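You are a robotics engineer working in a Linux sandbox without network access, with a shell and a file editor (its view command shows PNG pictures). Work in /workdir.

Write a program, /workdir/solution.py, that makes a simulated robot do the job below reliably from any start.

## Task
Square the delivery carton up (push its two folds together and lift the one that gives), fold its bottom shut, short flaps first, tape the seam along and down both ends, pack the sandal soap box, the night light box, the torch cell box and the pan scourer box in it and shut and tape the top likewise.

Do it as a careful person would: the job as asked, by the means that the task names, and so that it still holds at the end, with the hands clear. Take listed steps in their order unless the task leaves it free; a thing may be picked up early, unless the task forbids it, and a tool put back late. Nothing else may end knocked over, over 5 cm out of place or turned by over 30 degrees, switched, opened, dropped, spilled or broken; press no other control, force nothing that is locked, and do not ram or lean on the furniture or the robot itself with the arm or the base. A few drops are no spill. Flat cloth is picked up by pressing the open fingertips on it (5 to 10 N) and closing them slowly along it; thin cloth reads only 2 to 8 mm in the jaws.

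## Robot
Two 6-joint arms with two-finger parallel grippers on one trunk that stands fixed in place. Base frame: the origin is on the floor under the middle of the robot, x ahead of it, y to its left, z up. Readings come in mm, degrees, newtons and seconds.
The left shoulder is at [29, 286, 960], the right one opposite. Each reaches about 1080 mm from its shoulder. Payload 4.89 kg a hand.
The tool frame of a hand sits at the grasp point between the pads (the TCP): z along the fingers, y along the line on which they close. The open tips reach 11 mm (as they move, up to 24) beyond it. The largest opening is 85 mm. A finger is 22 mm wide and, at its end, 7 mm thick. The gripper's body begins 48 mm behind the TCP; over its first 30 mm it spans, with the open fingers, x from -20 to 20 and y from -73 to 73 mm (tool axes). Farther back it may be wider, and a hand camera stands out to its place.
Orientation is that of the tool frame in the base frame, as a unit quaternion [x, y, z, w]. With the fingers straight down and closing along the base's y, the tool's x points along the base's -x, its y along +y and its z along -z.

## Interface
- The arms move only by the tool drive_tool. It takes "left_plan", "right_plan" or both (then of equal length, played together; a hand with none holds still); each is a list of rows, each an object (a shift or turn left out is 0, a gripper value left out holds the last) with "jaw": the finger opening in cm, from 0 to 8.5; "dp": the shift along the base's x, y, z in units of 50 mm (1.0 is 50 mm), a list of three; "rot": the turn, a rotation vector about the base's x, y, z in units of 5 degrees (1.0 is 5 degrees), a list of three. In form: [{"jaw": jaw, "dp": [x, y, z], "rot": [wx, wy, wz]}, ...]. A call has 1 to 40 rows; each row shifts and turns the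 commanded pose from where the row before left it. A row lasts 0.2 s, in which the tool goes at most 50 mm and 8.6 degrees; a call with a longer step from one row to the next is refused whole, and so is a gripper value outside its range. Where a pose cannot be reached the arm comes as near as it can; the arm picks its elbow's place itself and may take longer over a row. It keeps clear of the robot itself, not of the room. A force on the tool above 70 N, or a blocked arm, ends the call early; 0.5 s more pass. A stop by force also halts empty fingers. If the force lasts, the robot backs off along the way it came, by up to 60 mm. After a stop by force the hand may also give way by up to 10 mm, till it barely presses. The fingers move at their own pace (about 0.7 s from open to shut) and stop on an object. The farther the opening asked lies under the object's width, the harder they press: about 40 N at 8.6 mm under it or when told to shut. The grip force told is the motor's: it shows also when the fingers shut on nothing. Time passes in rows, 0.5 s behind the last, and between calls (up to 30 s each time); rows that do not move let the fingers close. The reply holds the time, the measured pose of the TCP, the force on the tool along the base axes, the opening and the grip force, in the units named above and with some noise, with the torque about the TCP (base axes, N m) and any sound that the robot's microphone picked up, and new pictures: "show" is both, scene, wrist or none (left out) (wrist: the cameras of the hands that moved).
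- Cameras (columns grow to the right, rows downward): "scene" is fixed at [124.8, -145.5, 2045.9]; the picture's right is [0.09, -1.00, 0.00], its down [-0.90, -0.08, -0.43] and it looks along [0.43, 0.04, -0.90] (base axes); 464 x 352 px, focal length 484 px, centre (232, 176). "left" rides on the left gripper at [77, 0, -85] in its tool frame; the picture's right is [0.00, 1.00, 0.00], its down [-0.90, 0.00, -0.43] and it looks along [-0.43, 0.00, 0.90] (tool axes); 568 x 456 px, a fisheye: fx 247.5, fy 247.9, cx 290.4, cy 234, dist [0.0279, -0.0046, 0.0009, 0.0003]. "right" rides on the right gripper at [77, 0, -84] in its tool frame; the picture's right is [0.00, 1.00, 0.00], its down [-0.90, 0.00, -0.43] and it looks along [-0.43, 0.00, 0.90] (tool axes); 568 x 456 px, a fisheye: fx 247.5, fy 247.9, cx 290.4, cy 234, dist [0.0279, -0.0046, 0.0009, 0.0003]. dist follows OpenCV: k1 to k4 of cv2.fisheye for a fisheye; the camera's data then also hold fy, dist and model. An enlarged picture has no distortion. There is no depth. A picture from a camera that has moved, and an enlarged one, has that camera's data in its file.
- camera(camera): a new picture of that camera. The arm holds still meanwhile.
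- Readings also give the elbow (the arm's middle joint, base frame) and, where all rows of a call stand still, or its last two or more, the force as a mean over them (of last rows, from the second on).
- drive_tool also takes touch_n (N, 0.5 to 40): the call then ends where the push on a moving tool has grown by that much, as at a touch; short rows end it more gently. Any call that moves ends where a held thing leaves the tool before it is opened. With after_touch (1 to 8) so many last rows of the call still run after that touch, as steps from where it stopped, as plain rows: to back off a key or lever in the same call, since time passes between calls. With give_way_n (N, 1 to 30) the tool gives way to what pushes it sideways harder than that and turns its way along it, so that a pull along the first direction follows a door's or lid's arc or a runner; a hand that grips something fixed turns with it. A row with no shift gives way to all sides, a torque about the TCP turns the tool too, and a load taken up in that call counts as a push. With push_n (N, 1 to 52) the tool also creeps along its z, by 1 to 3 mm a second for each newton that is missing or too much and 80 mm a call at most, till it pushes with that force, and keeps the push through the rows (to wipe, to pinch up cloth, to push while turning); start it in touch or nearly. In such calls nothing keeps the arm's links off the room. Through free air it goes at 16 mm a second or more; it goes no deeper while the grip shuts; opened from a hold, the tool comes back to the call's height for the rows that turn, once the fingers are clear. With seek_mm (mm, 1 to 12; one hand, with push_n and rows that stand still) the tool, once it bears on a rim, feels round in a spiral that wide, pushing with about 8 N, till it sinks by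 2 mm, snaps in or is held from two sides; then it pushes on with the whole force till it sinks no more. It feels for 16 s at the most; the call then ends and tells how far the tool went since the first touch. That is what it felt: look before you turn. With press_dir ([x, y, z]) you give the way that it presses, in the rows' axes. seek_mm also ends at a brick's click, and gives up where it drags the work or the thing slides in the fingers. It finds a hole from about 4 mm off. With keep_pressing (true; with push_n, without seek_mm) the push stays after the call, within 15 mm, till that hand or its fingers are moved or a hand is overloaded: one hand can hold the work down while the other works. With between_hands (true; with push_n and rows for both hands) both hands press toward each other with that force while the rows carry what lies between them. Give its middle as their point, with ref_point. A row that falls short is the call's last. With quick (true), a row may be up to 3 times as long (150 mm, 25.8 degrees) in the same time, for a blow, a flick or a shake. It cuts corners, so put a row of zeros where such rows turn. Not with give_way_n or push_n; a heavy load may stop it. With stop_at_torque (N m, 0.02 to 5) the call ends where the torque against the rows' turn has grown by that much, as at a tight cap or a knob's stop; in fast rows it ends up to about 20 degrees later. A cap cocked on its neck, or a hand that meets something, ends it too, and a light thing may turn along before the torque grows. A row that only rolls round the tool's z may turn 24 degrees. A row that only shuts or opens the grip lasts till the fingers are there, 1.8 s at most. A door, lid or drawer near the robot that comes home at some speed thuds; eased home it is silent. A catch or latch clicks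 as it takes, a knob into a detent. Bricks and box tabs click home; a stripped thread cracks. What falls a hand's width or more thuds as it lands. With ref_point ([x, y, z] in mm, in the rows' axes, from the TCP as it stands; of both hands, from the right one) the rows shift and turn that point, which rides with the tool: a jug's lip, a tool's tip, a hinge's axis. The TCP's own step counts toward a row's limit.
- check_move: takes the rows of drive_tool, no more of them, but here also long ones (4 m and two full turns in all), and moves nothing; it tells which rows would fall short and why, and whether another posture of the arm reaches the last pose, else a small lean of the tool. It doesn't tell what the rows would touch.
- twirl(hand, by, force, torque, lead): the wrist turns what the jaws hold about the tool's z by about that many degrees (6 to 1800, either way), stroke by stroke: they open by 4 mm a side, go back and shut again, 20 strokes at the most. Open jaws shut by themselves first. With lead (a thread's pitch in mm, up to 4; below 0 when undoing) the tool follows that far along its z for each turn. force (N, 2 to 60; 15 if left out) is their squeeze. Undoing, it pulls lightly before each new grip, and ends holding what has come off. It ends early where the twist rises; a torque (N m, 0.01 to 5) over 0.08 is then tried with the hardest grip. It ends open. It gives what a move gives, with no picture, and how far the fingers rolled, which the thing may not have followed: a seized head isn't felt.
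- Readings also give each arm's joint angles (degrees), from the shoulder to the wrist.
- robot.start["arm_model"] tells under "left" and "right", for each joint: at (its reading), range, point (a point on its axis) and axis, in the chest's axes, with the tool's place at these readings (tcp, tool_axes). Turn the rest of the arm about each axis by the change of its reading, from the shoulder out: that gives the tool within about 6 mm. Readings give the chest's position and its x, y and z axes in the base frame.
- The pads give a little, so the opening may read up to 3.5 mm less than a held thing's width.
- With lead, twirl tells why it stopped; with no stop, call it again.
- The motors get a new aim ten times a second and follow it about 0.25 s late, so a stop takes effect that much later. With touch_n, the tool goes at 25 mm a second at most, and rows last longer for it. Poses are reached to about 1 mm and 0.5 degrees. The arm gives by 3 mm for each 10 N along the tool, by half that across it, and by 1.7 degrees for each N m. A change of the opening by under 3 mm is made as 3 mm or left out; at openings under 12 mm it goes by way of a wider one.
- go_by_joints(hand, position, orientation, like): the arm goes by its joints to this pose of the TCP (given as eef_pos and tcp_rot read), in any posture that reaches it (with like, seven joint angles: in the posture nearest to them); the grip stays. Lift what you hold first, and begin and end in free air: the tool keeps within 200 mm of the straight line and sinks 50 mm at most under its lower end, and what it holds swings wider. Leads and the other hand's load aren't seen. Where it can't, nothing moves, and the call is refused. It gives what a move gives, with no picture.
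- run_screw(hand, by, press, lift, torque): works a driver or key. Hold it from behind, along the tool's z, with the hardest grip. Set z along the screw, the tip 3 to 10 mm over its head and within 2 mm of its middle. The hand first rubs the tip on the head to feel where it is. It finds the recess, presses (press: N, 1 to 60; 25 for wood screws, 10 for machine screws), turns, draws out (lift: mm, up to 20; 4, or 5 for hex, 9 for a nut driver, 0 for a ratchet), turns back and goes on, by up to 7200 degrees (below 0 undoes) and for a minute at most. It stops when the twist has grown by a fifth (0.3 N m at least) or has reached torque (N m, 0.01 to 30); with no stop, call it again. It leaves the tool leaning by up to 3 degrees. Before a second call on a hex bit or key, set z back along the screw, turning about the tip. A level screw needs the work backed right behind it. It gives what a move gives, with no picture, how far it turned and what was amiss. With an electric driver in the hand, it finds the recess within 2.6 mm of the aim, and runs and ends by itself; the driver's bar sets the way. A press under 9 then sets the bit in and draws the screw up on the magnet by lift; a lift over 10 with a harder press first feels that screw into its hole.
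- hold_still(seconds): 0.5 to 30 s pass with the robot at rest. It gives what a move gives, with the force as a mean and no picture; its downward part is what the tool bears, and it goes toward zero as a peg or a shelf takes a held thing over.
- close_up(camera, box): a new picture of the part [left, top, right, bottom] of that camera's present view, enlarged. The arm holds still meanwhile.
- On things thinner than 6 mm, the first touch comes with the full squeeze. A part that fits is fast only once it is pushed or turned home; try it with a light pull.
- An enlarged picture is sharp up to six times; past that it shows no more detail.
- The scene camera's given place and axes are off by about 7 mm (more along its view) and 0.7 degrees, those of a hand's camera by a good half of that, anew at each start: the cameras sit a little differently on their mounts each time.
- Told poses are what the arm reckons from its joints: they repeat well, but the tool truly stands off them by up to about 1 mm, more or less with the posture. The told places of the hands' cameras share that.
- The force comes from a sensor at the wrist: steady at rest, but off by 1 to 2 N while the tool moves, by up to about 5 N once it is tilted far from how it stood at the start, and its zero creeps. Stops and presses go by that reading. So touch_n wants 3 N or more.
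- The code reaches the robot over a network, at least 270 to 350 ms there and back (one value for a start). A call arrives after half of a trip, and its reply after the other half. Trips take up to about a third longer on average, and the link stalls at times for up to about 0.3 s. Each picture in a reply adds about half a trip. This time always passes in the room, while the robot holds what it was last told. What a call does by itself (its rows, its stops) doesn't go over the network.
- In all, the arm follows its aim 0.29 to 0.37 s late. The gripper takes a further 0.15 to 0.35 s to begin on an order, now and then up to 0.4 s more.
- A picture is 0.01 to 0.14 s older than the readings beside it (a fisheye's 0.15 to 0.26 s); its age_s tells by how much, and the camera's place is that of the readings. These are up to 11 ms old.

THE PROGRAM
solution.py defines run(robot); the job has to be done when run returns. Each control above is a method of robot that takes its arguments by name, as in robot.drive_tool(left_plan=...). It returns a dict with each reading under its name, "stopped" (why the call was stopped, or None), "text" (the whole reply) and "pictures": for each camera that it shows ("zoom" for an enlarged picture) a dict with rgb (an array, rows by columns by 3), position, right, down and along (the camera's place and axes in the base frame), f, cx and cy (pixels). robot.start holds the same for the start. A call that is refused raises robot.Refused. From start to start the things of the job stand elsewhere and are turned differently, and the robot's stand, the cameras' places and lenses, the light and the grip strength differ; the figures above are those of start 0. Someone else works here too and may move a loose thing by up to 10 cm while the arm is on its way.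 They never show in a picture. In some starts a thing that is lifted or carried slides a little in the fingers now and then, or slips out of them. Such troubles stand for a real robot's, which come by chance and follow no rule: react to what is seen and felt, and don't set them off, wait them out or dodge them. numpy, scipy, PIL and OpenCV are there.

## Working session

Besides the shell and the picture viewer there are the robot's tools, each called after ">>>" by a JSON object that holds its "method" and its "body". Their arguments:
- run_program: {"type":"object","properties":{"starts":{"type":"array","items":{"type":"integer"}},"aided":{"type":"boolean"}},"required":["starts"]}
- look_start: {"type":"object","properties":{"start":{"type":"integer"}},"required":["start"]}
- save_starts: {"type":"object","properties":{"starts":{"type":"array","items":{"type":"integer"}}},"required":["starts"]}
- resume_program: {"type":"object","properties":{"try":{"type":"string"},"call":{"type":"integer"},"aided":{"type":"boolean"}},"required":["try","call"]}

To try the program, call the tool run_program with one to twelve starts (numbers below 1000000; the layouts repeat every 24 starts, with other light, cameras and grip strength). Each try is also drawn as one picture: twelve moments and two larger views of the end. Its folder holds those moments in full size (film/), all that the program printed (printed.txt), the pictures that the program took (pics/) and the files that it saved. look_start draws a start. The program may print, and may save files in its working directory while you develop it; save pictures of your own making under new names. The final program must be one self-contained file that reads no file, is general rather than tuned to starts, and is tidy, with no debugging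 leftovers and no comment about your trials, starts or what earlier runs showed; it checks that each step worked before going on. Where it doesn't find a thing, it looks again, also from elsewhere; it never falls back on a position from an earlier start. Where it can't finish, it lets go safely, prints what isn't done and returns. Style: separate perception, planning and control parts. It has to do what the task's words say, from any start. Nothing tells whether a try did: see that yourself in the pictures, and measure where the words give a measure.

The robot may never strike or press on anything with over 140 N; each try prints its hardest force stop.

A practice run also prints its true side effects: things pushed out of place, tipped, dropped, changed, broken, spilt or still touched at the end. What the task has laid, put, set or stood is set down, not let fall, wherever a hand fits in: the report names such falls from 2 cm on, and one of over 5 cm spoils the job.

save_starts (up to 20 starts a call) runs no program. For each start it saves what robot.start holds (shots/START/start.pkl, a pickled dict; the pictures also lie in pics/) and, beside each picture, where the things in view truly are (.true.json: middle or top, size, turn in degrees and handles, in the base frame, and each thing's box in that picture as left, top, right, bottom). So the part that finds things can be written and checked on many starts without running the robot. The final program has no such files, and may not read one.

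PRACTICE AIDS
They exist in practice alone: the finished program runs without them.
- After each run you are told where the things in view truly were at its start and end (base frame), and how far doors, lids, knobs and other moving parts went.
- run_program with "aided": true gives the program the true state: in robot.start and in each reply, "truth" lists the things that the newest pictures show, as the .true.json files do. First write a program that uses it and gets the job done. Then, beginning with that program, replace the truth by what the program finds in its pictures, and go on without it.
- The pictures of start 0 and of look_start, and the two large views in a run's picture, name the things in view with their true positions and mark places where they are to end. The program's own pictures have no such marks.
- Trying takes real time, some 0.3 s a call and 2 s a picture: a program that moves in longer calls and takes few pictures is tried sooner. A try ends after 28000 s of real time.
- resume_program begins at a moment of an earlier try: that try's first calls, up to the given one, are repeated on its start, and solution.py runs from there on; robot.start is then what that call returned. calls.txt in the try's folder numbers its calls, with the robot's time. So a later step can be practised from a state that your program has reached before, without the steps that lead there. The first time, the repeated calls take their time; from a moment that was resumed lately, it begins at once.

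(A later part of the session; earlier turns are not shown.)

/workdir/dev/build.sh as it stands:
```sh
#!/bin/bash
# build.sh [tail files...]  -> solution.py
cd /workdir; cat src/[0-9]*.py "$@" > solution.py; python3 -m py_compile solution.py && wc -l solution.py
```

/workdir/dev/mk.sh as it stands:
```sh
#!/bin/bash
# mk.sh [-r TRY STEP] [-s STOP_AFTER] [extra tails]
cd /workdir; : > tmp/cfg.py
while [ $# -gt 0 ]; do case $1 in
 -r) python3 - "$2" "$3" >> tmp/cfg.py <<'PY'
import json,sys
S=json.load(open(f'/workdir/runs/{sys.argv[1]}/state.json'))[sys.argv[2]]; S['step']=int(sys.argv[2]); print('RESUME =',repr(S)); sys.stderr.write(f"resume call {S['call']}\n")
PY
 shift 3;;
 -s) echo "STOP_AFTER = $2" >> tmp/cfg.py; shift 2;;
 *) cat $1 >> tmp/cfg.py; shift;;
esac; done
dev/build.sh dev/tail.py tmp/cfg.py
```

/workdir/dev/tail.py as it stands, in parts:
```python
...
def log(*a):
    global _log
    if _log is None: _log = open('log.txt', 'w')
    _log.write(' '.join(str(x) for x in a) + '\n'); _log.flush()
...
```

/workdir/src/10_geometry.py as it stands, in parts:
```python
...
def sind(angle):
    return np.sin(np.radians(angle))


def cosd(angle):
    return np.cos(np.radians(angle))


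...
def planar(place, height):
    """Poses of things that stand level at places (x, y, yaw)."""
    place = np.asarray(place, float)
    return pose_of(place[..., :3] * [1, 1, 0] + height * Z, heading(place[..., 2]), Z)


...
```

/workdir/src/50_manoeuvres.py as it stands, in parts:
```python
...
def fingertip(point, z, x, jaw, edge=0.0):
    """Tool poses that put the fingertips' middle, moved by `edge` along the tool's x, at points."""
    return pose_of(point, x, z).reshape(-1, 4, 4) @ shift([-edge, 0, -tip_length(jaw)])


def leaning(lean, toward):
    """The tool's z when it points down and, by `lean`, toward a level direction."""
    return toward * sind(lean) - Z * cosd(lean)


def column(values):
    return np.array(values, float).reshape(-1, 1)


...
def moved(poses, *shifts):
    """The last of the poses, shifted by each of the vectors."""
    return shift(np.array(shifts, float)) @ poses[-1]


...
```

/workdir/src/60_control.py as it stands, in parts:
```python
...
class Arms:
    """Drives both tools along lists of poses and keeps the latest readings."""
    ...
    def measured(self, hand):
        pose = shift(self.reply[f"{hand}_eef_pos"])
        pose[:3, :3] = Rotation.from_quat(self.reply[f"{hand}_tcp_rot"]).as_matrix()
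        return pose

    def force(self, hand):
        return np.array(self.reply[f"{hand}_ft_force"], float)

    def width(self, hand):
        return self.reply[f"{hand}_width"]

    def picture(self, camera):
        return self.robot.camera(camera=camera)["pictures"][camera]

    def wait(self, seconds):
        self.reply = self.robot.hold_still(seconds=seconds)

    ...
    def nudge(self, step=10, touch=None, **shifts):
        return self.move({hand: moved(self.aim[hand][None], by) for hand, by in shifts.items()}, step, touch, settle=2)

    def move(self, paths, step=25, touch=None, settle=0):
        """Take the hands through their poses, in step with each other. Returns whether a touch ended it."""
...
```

```bash
cd /workdir && grep -v " cam " $(ls -d runs/* | tail -1)/log.txt | cut -c1-420
```

```text
  1 t75 go:2034 r32 L[ 513.1 -183.5  763.1] F[ 4.3  3.5 -1.3] w60/0 R[ 515.5 -398.5  909.8] F[-1.9  4.4 54.1] w70/27 
A [100.] [('', [518.0, -302.0, 757.0], {'yaw': -90.0, 'tilt': 8, 'foot_top_z': [740.0, 773.0]}), ('left wall', [517.0, -182.0, 848.0], {'moves': 'turns', 'axis': [-1.0, 0.0, 0.0], 'pivot': [517.0, -175.0, 922.0], 'now': 104.8, 'shut_open': [90.0, 0.0]}), ('back wall', [518.0, -284.0, 909.0], {'moves': 'turns', 'axis': [-1.0, 0.0, 0.0], 'pivot': [518.0, -393.0, 892.0], 'now': 75.2, 'shut_open': [90.0, 0.0]})]
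  3 t78 go:2034 r4 L[ 513.7 -183.6  761.9] F[ 2.7  1.3 -1. ] w60/0 R[ 513.8 -386.   890. ] F[0.9 1.6 9.1] w77/6 stopped in row 4 (right hand): the held thing left the tool; the commanded pose is now the
  4 t80 go:2034 r3 L[ 513.8 -175.9  761.6] F[ 2.6  1.3 -1.3] w60/0 R[ 514.3 -395.8  884.1] F[3.3 1.1 7.6] w80/1 
A [106.] [('', [518.0, -302.0, 752.0], {'yaw': -90.0, 'tilt': 6, 'foot_top_z': [740.0, 765.0]}), ('left wall', [518.0, -174.0, 838.0], {'moves': 'turns', 'axis': [-1.0, 0.0, 0.0], 'pivot': [518.0, -159.0, 911.0], 'now': 108.3, 'shut_open': [90.0, 0.0]}), ('back wall', [518.0, -269.0, 902.0], {'moves': 'turns', 'axis': [-1.0, 0.0, 0.0], 'pivot': [518.0, -378.0, 890.0], 'now': 71.7, 'shut_open': [90.0, 0.0]})]
  6 t83 go:2034 r3 L[ 513.7 -175.4  762. ] F[ 2.9  1.5 -1. ] w60/0 R[ 514.  -386.7  879.7] F[0.4 1.8 6.8] w82/1 
A [110.] [('', [518.0, -302.0, 753.0], {'yaw': -90.0, 'tilt': 6, 'foot_top_z': [740.0, 765.0]}), ('left wall', [518.0, -169.0, 837.0], {'moves': 'turns', 'axis': [-1.0, 0.0, 0.0], 'pivot': [518.0, -149.0, 909.0], 'now': 112.6, 'shut_open': [90.0, 0.0]}), ('back wall', [518.0, -258.0, 900.0], {'moves': 'turns', 'axis': [-1.0, 0.0, 0.0], 'pivot': [518.0, -368.0, 887.0], 'now': 67.4, 'shut_open': [90.0, 0.0]})]
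  8 t85 go:2034 r3 L[ 513.6 -175.5  762. ] F[ 2.6  1.5 -1. ] w60/0 R[ 514.1 -377.8  874.7] F[1.7 1.8 5.5] w86/1 
A [114.] [('', [518.0, -302.0, 753.0], {'yaw': -90.0, 'tilt': 6, 'foot_top_z': [740.0, 765.0]}), ('left wall', [518.0, -164.0, 835.0], {'moves': 'turns', 'axis': [-1.0, 0.0, 0.0], 'pivot': [518.0, -139.0, 905.0], 'now': 116.6, 'shut_open': [90.0, 0.0]}), ('back wall', [518.0, -249.0, 896.0], {'moves': 'turns', 'axis': [-1.0, 0.0, 0.0], 'pivot': [518.0, -358.0, 883.0], 'now': 63.4, 'shut_open': [90.0, 0.0]})]
  10 t88 go:2034 r3 L[ 513.7 -175.3  762. ] F[ 3.   2.2 -1.3] w60/0 R[ 513.9 -369.   868.1] F[1.4 1.6 7.1] w87/1 
A [118.] [('', [518.0, -307.0, 754.0], {'yaw': -90.0, 'tilt': 6, 'foot_top_z': [740.0, 768.0]}), ('left wall', [518.0, -162.0, 834.0], {'moves': 'turns', 'axis': [-1.0, 0.0, 0.0], 'pivot': [518.0, -130.0, 902.0], 'now': 123.0, 'shut_open': [90.0, 0.0]}), ('back wall', [518.0, -240.0, 891.0], {'moves': 'turns', 'axis': [-1.0, 0.0, 0.0], 'pivot': [518.0, -349.0, 877.0], 'now': 57.0, 'shut_open': [90.0, 0.0]})]
  12 t90 go:2034 r3 L[ 513.7 -175.4  761.9] F[ 3.2  2.1 -1.7] w60/0 R[ 514.  -359.6  862.4] F[0.9 3.4 8.1] w80/5 
A [122.] [('', [518.0, -327.0, 756.0], {'yaw': -90.0, 'tilt': 8, 'foot_top_z': [740.0, 772.0]}), ('left wall', [518.0, -171.0, 831.0], {'moves': 'turns', 'axis': [-1.0, 0.0, 0.0], 'pivot': [518.0, -127.0, 892.0], 'now': 135.0, 'shut_open': [90.0, 0.0]}), ('back wall', [518.0, -236.0, 879.0], {'moves': 'turns', 'axis': [-1.0, 0.0, 0.0], 'pivot': [518.0, -345.0, 862.0], 'now': 45.0, 'shut_open': [90.0, 0.0]}), ('right 
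  14 t92 go:2034 r3 L[ 513.5 -174.5  760.5] F[ 3.1  3.1 -1.4] w60/1 R[ 514.9 -358.5  863.7] F[1.6 1.1 9.4] w73/5 stopped in row 2 (right hand): the force on the tool changed by as much as was asked; the 
A [126.] [('', [517.0, -330.0, 754.0], {'yaw': -90.0, 'tilt': 6, 'foot_top_z': [740.0, 768.0]}), ('left wall', [518.0, -173.0, 825.0], {'moves': 'turns', 'axis': [-1.0, 0.0, 0.0], 'pivot': [518.0, -127.0, 885.0], 'now': 135.0, 'shut_open': [90.0, 0.0]}), ('right wall', [517.0, -394.0, 803.0], {'moves': 'turns', 'axis': [-1.0, 0.0, 0.0], 'pivot': [517.0, -440.0, 743.0], 'now': 135.0, 'shut_open': [90.0, 0.0]}), ('back
  16 t104 _run:2041 r0 L[ 513.5 -174.5  760.5] F[ 3.5  2.9 -1.6] w60/0 R[ 514.6 -358.3  864.5] F[ 1.2 -0.6 10.4] w71/5 
  17 t106 go:2034 r4 L[ 514.  -176.   761.6] F[ 3.2  1.7 -1.3] w60/0 R[ 512.9 -375.3  872.7] F[1.1 1.7 4.6] w64/0 
A [115.] [('', [518.0, -361.0, 745.0], {'yaw': -90.0, 'tilt': 2, 'foot_top_z': [740.0, 749.0]}), ('left wall', [517.0, -200.0, 804.0], {'moves': 'turns', 'axis': [-1.0, 0.0, 0.0], 'pivot': [517.0, -151.0, 861.0], 'now': 133.2, 'shut_open': [90.0, 0.0]}), ('right wall', [518.0, -422.0, 801.0], {'moves': 'turns', 'axis': [-1.0, 0.0, 0.0], 'pivot': [518.0, -471.0, 743.0], 'now': 133.2, 'shut_open': [90.0, 0.0]}), ('back
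  19 t108 go:2034 r6 L[ 514.  -177.1  762.4] F[2.5 1.3 0. ] w60/0 R[ 513.9 -409.8  887.5] F[2.3 0.7 2. ] w60/0 stopped in row 5 (right hand): the held thing left the tool; the commanded pose is now the
  20 t110 go:2034 r3 L[ 513.9 -175.9  762.6] F[ 2.9  0.9 -0.2] w60/0 R[ 513.5 -410.   889.7] F[1.3 0.4 0. ] w60/0 
A [100.] [('', [517.0, -383.0, 742.0], {'yaw': -90.0, 'tilt': 0, 'foot_top_z': [740.0, 743.0]}), ('left wall', [517.0, -229.0, 804.0], {'moves': 'turns', 'axis': [-1.0, 0.0, 0.0], 'pivot': [517.0, -187.0, 867.0], 'now': 124.7, 'shut_open': [90.0, 0.0]}), ('right wall', [517.0, -452.0, 806.0], {'moves': 'turns', 'axis': [-1.0, 0.0, 0.0], 'pivot': [517.0, -493.0, 743.0], 'now': 124.7, 'shut_open': [90.0, 0.0]}), ('back
  22 t112 go:2034 r6 L[ 513.8 -165.   763.2] F[ 2.   0.3 -0.6] w60/0 R[ 513.8 -433.7  896.9] F[2.4 2.  2.7] w60/0 
A [85.] [('', [517.0, -390.0, 742.0], {'yaw': -90.0, 'tilt': 0, 'foot_top_z': [740.0, 744.0]}), ('left wall', [517.0, -243.0, 808.0], {'moves': 'turns', 'axis': [-1.0, 0.0, 0.0], 'pivot': [517.0, -208.0, 875.0], 'now': 118.8, 'shut_open': [90.0, 0.0]}), ('back wall', [517.0, -318.0, 877.0], {'moves': 'turns', 'axis': [-1.0, 0.0, 0.0], 'pivot': [517.0, -428.0, 875.0], 'now': 61.2, 'shut_open': [90.0, 0.0]})]
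```

```bash
cd /workdir; cat dev/st0.py | head -70; cat runs/013*/log.txt | head -24 | cut -c1-200
```

```text
def tipl(j): return float(np.interp(j,[0,20,40,52,60,70,85],[24,23.5,21.7,20,18.5,16,11]))
def tip(p,R,j=0,dx=0): return (np.asarray(p,float)-R[:,2]*tipl(j)-R[:,0]*dx,R,j)
def square(b,o,u,v,shift=70,hold=20):
    P=lambda a,c,h: o+a*u+c*v+h*Z
    def Lpose(t,a):
        R=frame(u*sind(t)-Z*cosd(t),x=-u); return tip(P(a,0,1.5+22*sind(t)),R,60,-11)
    def Rpose(t,a,h,d):
        R=frame(u*sind(t)-Z*cosd(t),x=u); return tip(P(a,0,h)+R[:,2]*d,R,60,-11)
    RR=frame(-Z,x=u)
    b.go(left=[(P(-125,0,150),frame(-Z,x=-u),60)],right=[(P(290,0,150),RR,60)])
    b.go(left=[Lpose(0,-114)],right=[(P(290,0,20),RR)])
    b.go(right=[(b.cmd['right'][0]-u*40,RR)],touch_n=6)
    a0=(b.cmd['right'][0]-o)@u-11
    b.go(right=[Rpose(0,a0-2,16,8),Rpose(0,a0-22,36,8)],step=3);b.rep('lift')
    st={'m':0}
    def pose(th):
        sh=min(shift,max(st['m'],150*(1-cosd(th)))); st['m']=sh; al=-114+sh
        return Lpose(np.clip((th-40)*0.7,0,48),al),Rpose(np.clip((th-50)*0.5,0,30),al+220+150*cosd(th)+5*sind(th),150*sind(th)+6,12)
    def sweep(a,c,**kw):
        w=[pose(t) for t in np.linspace(a,c,max(2,int(abs(c-a)/4)))]
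        b.go(left=[x[0] for x in w],right=[x[1] for x in w],step=15,rstep=4,**kw); b.rep(f'th{c}',True)
    sweep(25,116,show='scene'); sweep(116,122,show='scene')
    b.r.hold_still(seconds=hold)
    sweep(122,68,show='scene')
    b.go(left=[(b.cmd['left'][0]-u*25+Z*10,None)],right=[(b.cmd['right'][0]+u*20,None)],show='scene'); b.rep('free',True)
    return P(shift,0,0)
def clamp(C,u,d,gap,tau=40,j=70):
    out={}
    for h,s in(('left',-1),('right',1)):
        R=frame(-s*u*cosd(tau)-d*sind(tau),x=d); out[h]=[tip(C+s*u*gap,R,j,11)]
    return out
def cat(ws): return {h:sum((w[h] for w in ws),[]) for h in('left','right')}
def standup(b,o,u,v):
    d=lambda a: Z*cosd(a+25)+v*sind(a+25)
    C=o+Z*77+u*10
    b.go(left=[(b.cmd['left'][0]-u*30+Z*150,None)],right=[(b.cmd['right'][0]+u*20+Z*40,None)])
    mid={'left':[(C-u*170+Z*120,frame(-Z,x=v))],'right':[(C+u*170+Z*120,frame(-Z,x=v))]}
    b.go(left=[(C-u*170+Z*120,frame(-Z,x=-v))],right=[(C+u*170+Z*120,frame(-Z,x=-v))])
    b.go(**cat([clamp(C+Z*60,u,d(-45),150),clamp(C,u,d(-45),140)]))
    b.go(**clamp(C,u,d(-45),114),step=5,show='scene'); b.rep('near',True)
    b.go(**clamp(C,u,d(-45),108),step=2,show='scene'); b.rep('squeeze',True)
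    b.go(**cat([clamp(C+Z*80,u,d(-45),108)]+[clamp(C+Z*80,u,d(a),108) for a in range(-40,46,5)]),step=15,show='scene'); b.rep('turned',True)
    C=C+Z*(126.5-77)
    b.go(**clamp(C,u,d(45),108),step=5,show='scene'); b.rep('down',True)
    b.go(**clamp(C,u,d(45),130),step=4)
    b.go(**clamp(C+Z*170,u,d(-10),170),show='scene'); b.rep('free',True)
    return C
STOP stopped in row 1 (right hand): the force on the tool changed by as much as 
lift t=11.2 | l [515,-26,760] F[0.1,28.0,3.7] w60 | r [514,-413,789] F[0.6,-30.2,3.9] w60
th116 t=16.9 | l [514,-98,772] F[2.5,-8.4,24.5] w60 | r [513,-284,892] F[1.3,-4.8,-0.3] w60
    C[514.0, -245.0, 759.0] yaw-90.0 tilt9 lw=129 rw=129 
th122 t=18.7 | l [514,-96,773] F[3.1,-2.2,26.6] w60 | r [514,-274,889] F[0.8,-20.2,13.5] w60
    C[514.0, -248.0, 761.0] yaw-90.0 tilt10 lw=135 rw=135 
th68 t=43.4 | l [514,-101,762] F[0.8,0.5,-0.6] w60 | r [514,-408,893] F[0.5,0.7,-0.3] w60
    C[514.0, -244.0, 742.0] yaw-90.0 tilt0 lw=92 rw=92 
free t=44.7 | l [514,-76,772] F[1.2,-0.4,-0.8] w60 | r [514,-428,893] F[0.6,0.3,-0.2] w60
    C[514.0, -244.0, 742.0] yaw-90.0 tilt0 lw=92 rw=92 
near t=56.1 | l [513,-108,818] F[2.7,1.9,0.3] w70 | r [513,-374,818] F[-1.2,-1.3,0.8] w70
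    C[514.0, -241.0, 742.0] yaw-90.0 tilt0 rw=90 lw=90 
squeeze t=57.9 | l [514,-109,818] F[2.5,17.5,0.2] w72 | r [513,-373,819] F[-1.1,-16.4,0.2] w72
    C[515.0, -241.0, 742.0] yaw-90.0 tilt0 lw=90 rw=90 
turned t=63.9 | l [517,-109,897] F[6.3,17.2,1.4] w72 | r [517,-373,897] F[-2.3,-15.6,0.2] w72
    C[440.0, -241.0, 895.0] yaw-90.0 tilt90 rw=90 lw=90 
down t=66.5 | l [517,-109,867] F[6.0,18.1,5.0] w72 | r [516,-373,867] F[-2.1,-18.4,2.0] w72
    C[440.0, -241.0, 866.0] yaw-90.0 tilt90 lw=90 rw=90 
STOP stopped in row 4 (left hand): the held thing left the tool; the commanded p
free t=70.6 | l [514,-52,1039] F[3.7,1.5,0.3] w70 | r [514,-430,1038] F[-1.5,-0.8,0.0] w70
    C[440.0, -241.0, 866.0] yaw-90.0 tilt90 rw=90 lw=90 
[ 514.  -241.   866.5]
{'name': 'delivery carton', 'centre': [440.0, -241.0, 866.0], 'size': [220.0, 101.0, 4.0], 'yaw': -90.0, 'tilt': 90, 'foot_top_z': [816.0, 917.0]}
{'name': 'delivery carton inside', 'top': [516.0, -241.0, 911.0], 'size': [208.0, 138.0], 'yaw': -90.0}
```

```bash
cd /workdir && cat > dev/probe_sq.py <<'EOF'
def _run(robot):
    arms=Arms(robot); arms.jaw.update(left=60,right=60); F=planar([514,-161,-90],740); shove=150; Fi=np.linalg.inv(F)
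    def left(angles, slides):
        lean = np.clip((angles - 65), 0, 48)
        return F@fingertip(X * (slides - 114) + Z * (1.5 + 22 * sind(lean)), leaning(lean, X), -X, 60, -11)
    def right(angles, slides):
        z = leaning(np.clip((angles - 65) * 0.6, 0, 30), X)
        fold = X * (slides + 106 + 150 * cosd(angles) + 5 * sind(angles)) + Z * (150 * sind(angles) + 6)
        return F@fingertip(fold + (12+np.clip((angles-30)*0.5,0,16)) * z, z, X, 60, -11)
    def rep(a):
        arms.picture('scene'); T=ROBOT.truth
        def loc(p): return (Fi@[*p,1])[[0,2]]
        def g(n,k):
            t=T.get(('delivery carton '+n).strip()); return None if t is None else loc(t[k]) if k in('pivot','centre') else t[k]
        log('A',a,'wall',g('left wall','now'),g('right wall','now'),'tilt',g('','tilt'),'centre',g('','centre'),'fold',g('back wall','pivot'),'tipR',loc((arms.measured('right')@[-11,0,18.5,1])[:3]),'tipL',loc((arms.measured('left')@[-11,0,18.5,1])[:3]),'FL',arms.force('left')[1:],'FR',arms.force('right')[1:],arms.width('right')); T.clear()
    def go(a,**k):
        a=column(a); s=np.minimum(shove,150*(1-cosd(a))); r=arms.move(dict(left=left(a,s),right=right(a,s)),12,settle=2,**k); rep(a[-1]); return r
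    rep(0)
    for h in (20,28): arms.move(dict(right=F@fingertip([254-(h-8),0,h],-Z,X,60,-11)),3,settle=2); rep(h)
    for a in (25,30,36,43,50,60,70,80,90,100,108,114,118,122,126): go([a-3,a] if a>45 else [a])
    arms.wait(10)
    for a in (115,105,95,85): go([a])
EOF
dev/mk.sh dev/probe_sq.py
```

```text
2045 solution.py
```

>>> {"method": "resume_program", "body": {"try": "runs/025_start1", "call": 21, "aided": true}}

```text
start 1: the program ran to its end; ended at 84 s after 16 calls; force stops 1, the hardest at 80 N; side effects: delivery box right is still touched; delivery box left is still touched; picture: runs/028_start1/film.png
truly, at the start (base frame, mm): delivery carton middle [514.0, -161.0, 742.0], turned -90.0 degrees; sandal soap box middle [696.0, 161.0, 760.0], turned 111.0 degrees; delivery carton inside top [469.0, -161.0, 818.0], turned -90.0 degrees; night light box middle [624.0, 129.0, 762.0], turned 106.0 degrees; torch cell box middle [547.0, 112.0, 758.0], turned 110.0 degrees; pan scourer box middle [476.0, 80.0, 763.0], turned 105.0 degrees; picking tray middle [586.0, 121.0, 747.0], turned 108.0 degrees; delivery carton back top flap middle [602.0, -311.0, 751.0], turned to 0.0 degrees (shut 90.0, open 0.0); carton leaflet middle [856.0, -277.0, 873.0], turned -94.0 degrees; delivery carton back wall middle [514.0, -311.0, 751.0], turned to 178.0 degrees (shut 90.0, open 0.0); delivery carton front top flap middle [603.0, -161.0, 742.0], turned to 0.0 degrees (shut 90.0, open 0.0); delivery carton left top flap middle [599.0, -126.0, 748.0], turned to 0.0 degrees (shut 90.0, open 0.0); delivery carton back bottom flap middle [425.0, -311.0, 751.0], turned to 0.0 degrees (shut 90.0, open 0.0); delivery carton left wall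 middle [514.0, -126.0, 748.0], turned to 2.0 degrees (shut 90.0, open 0.0); red tape gun middle [490.0, -603.0, 769.0], turned 25.0 degrees; delivery carton front bottom flap middle [425.0, -161.0, 742.0], turned to 0.0 degrees (shut 90.0, open 0.0)
truly, at the end (base frame, mm): delivery carton middle [516.0, -196.0, 775.0], turned -90.0 degrees; sandal soap box middle [696.0, 161.0, 760.0], turned 111.0 degrees; delivery carton inside top [472.0, -173.0, 848.0], turned -90.0 degrees; night light box middle [624.0, 129.0, 762.0], turned 106.0 degrees; torch cell box middle [547.0, 112.0, 758.0], turned 110.0 degrees; pan scourer box middle [476.0, 80.0, 763.0], turned 105.0 degrees; delivery carton left wall middle [517.0, -161.0, 770.0], turned to 2.0 degrees (shut 90.0, open 0.0); delivery carton right wall middle [515.0, -372.0, 833.0], turned to 2.0 degrees (shut 90.0, open 0.0); delivery carton left top flap middle [602.0, -161.0, 770.0], turned to 0.0 degrees (shut 90.0, open 0.0); delivery carton left bottom flap middle [432.0, -160.0, 770.0], turned to 0.0 degrees (shut 90.0, open 0.0); delivery carton right top flap middle [600.0, -372.0, 832.0], turned to -0.0 degrees (shut 90.0, open 0.0); delivery carton right bottom flap middle [430.0, -371.0, 832.0], turned to -0.0 degrees (shut 90.0, open 0.0); delivery carton back wall middle [516.0, -337.0, 828.0], turned to 178.0 degrees (shut 90.0, open 0.0); delivery carton front top flap middle [605.0, -197.0, 775.0], turned to -0.0 degrees (shut 90.0, open 0.0); delivery carton front bottom flap middle [428.0, -196.0, 775.0], turned to -0.0 degrees (shut 90.0, open 0.0); delivery carton back top flap middle [604.0, -337.0, 828.0], turned to 0.0 degrees (shut 90.0, open 0.0)
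truly, parts that move: delivery carton back top flap turns from 90 (shut) to 0 (open) degrees: 0 at the start, 0 to 0 on the way, 0 at the end; delivery carton back wall turns from 90 (shut) to 0 (open) degrees: 178 at the start, 178 to 178 on the way, 178 at the end; delivery carton front top flap turns from 90 (shut) to 0 (open) degrees: 0 at the start, 0 to 0 on the way, -0 at the end; delivery carton left top flap turns from 90 (shut) to 0 (open) degrees: 0 at the start, 0 to 0 on the way, 0 at the end; delivery carton back bottom flap turns from 90 (shut) to 0 (open) degrees: 0 at the start, 0 to 0 on the way, 0 at the end; delivery carton left wall turns from 90 (shut) to 0 (open) degrees: 2 at the start, 2 to 2.1 on the way, 2 at the end; delivery carton front bottom flap turns from 90 (shut) to 0 (open) degrees: 0 at the start, 0 to 0 on the way, -0 at the end; delivery carton left bottom flap turns from 90 (shut) to 0 (open) degrees: 0 at the start, 0 to 0 on the way, 0 at the end
CRASH ~^^^^^^^^^^^^^^^^^^^^^^^^^^^^^^^^^^^^^^^^^^^^^^^^^^^^^^^
  File "solution.py", line 1340, in move
    raise Failed(stop)
<run_path>.Failed: stopped in row 4 (left hand): the force on the tool passed its limit at 80 N (the readings are from after the stop); the commanded pose is now the measured one
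```

```bash
cd /workdir && grep  "^A" $(ls -d runs/* | tail -1)/log.txt | cut -c1-420
```

```text
A 0 wall 2.0 None tilt 0 centre [-5.  2.] fold [254.   9.] tipR [254.1   1.7] tipL [-115.6    1.7] FL [1.2 0.4] FR [-0.1  0.4] 60.5
A 20 wall 2.0 None tilt 3 centre [-11.   7.] fold [249.  28.] tipR [248.3  20.6] tipL [-120.7    1.5] FL [15.9  2.4] FR [-17.5  -0.1] 60.5
A 28 wall 2.0 None tilt 4 centre [-15.  10.] fold [244.  37.] tipR [244.2  29.3] tipL [-124.3    1.6] FL [27.6  4.2] FR [-30.8   2.3] 60.5
A [25.] wall 2.1 None tilt 9 centre [ 6. 19.] fold [262.  66.] tipR [261.7  57.9] tipL [-103.2    1.4] FL [11.8  2.1] FR [-10.    1.3] 60.5
A [30.] wall 2.1 None tilt 11 centre [10. 22.] fold [264.  78.] tipR [263.9  70.3] tipL [-99.2   1.4] FL [17.8  2.9] FR [-14.9   1.8] 60.5
A [36.] wall 2.1 None tilt 13 centre [14. 26.] fold [266.  89.] tipR [266.5  81.8] tipL [-93.9   1.4] FL [27.  4.] FR [-23.3   5.2] 60.5
A [43.] wall 2.1 None tilt 15 centre [21. 29.] fold [271. 102.] tipR [271.   94.1] tipL [-86.4   1.3] FL [40.4  6. ] FR [-33.8   9. ] 60.5
A [50.] wall 2.1 None tilt 17 centre [28. 33.] fold [275. 114.] tipR [275.4 106. ] tipL [-78.8   1.2] FL [57.4  8.1] FR [-48.5  13.1] 61.1
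```

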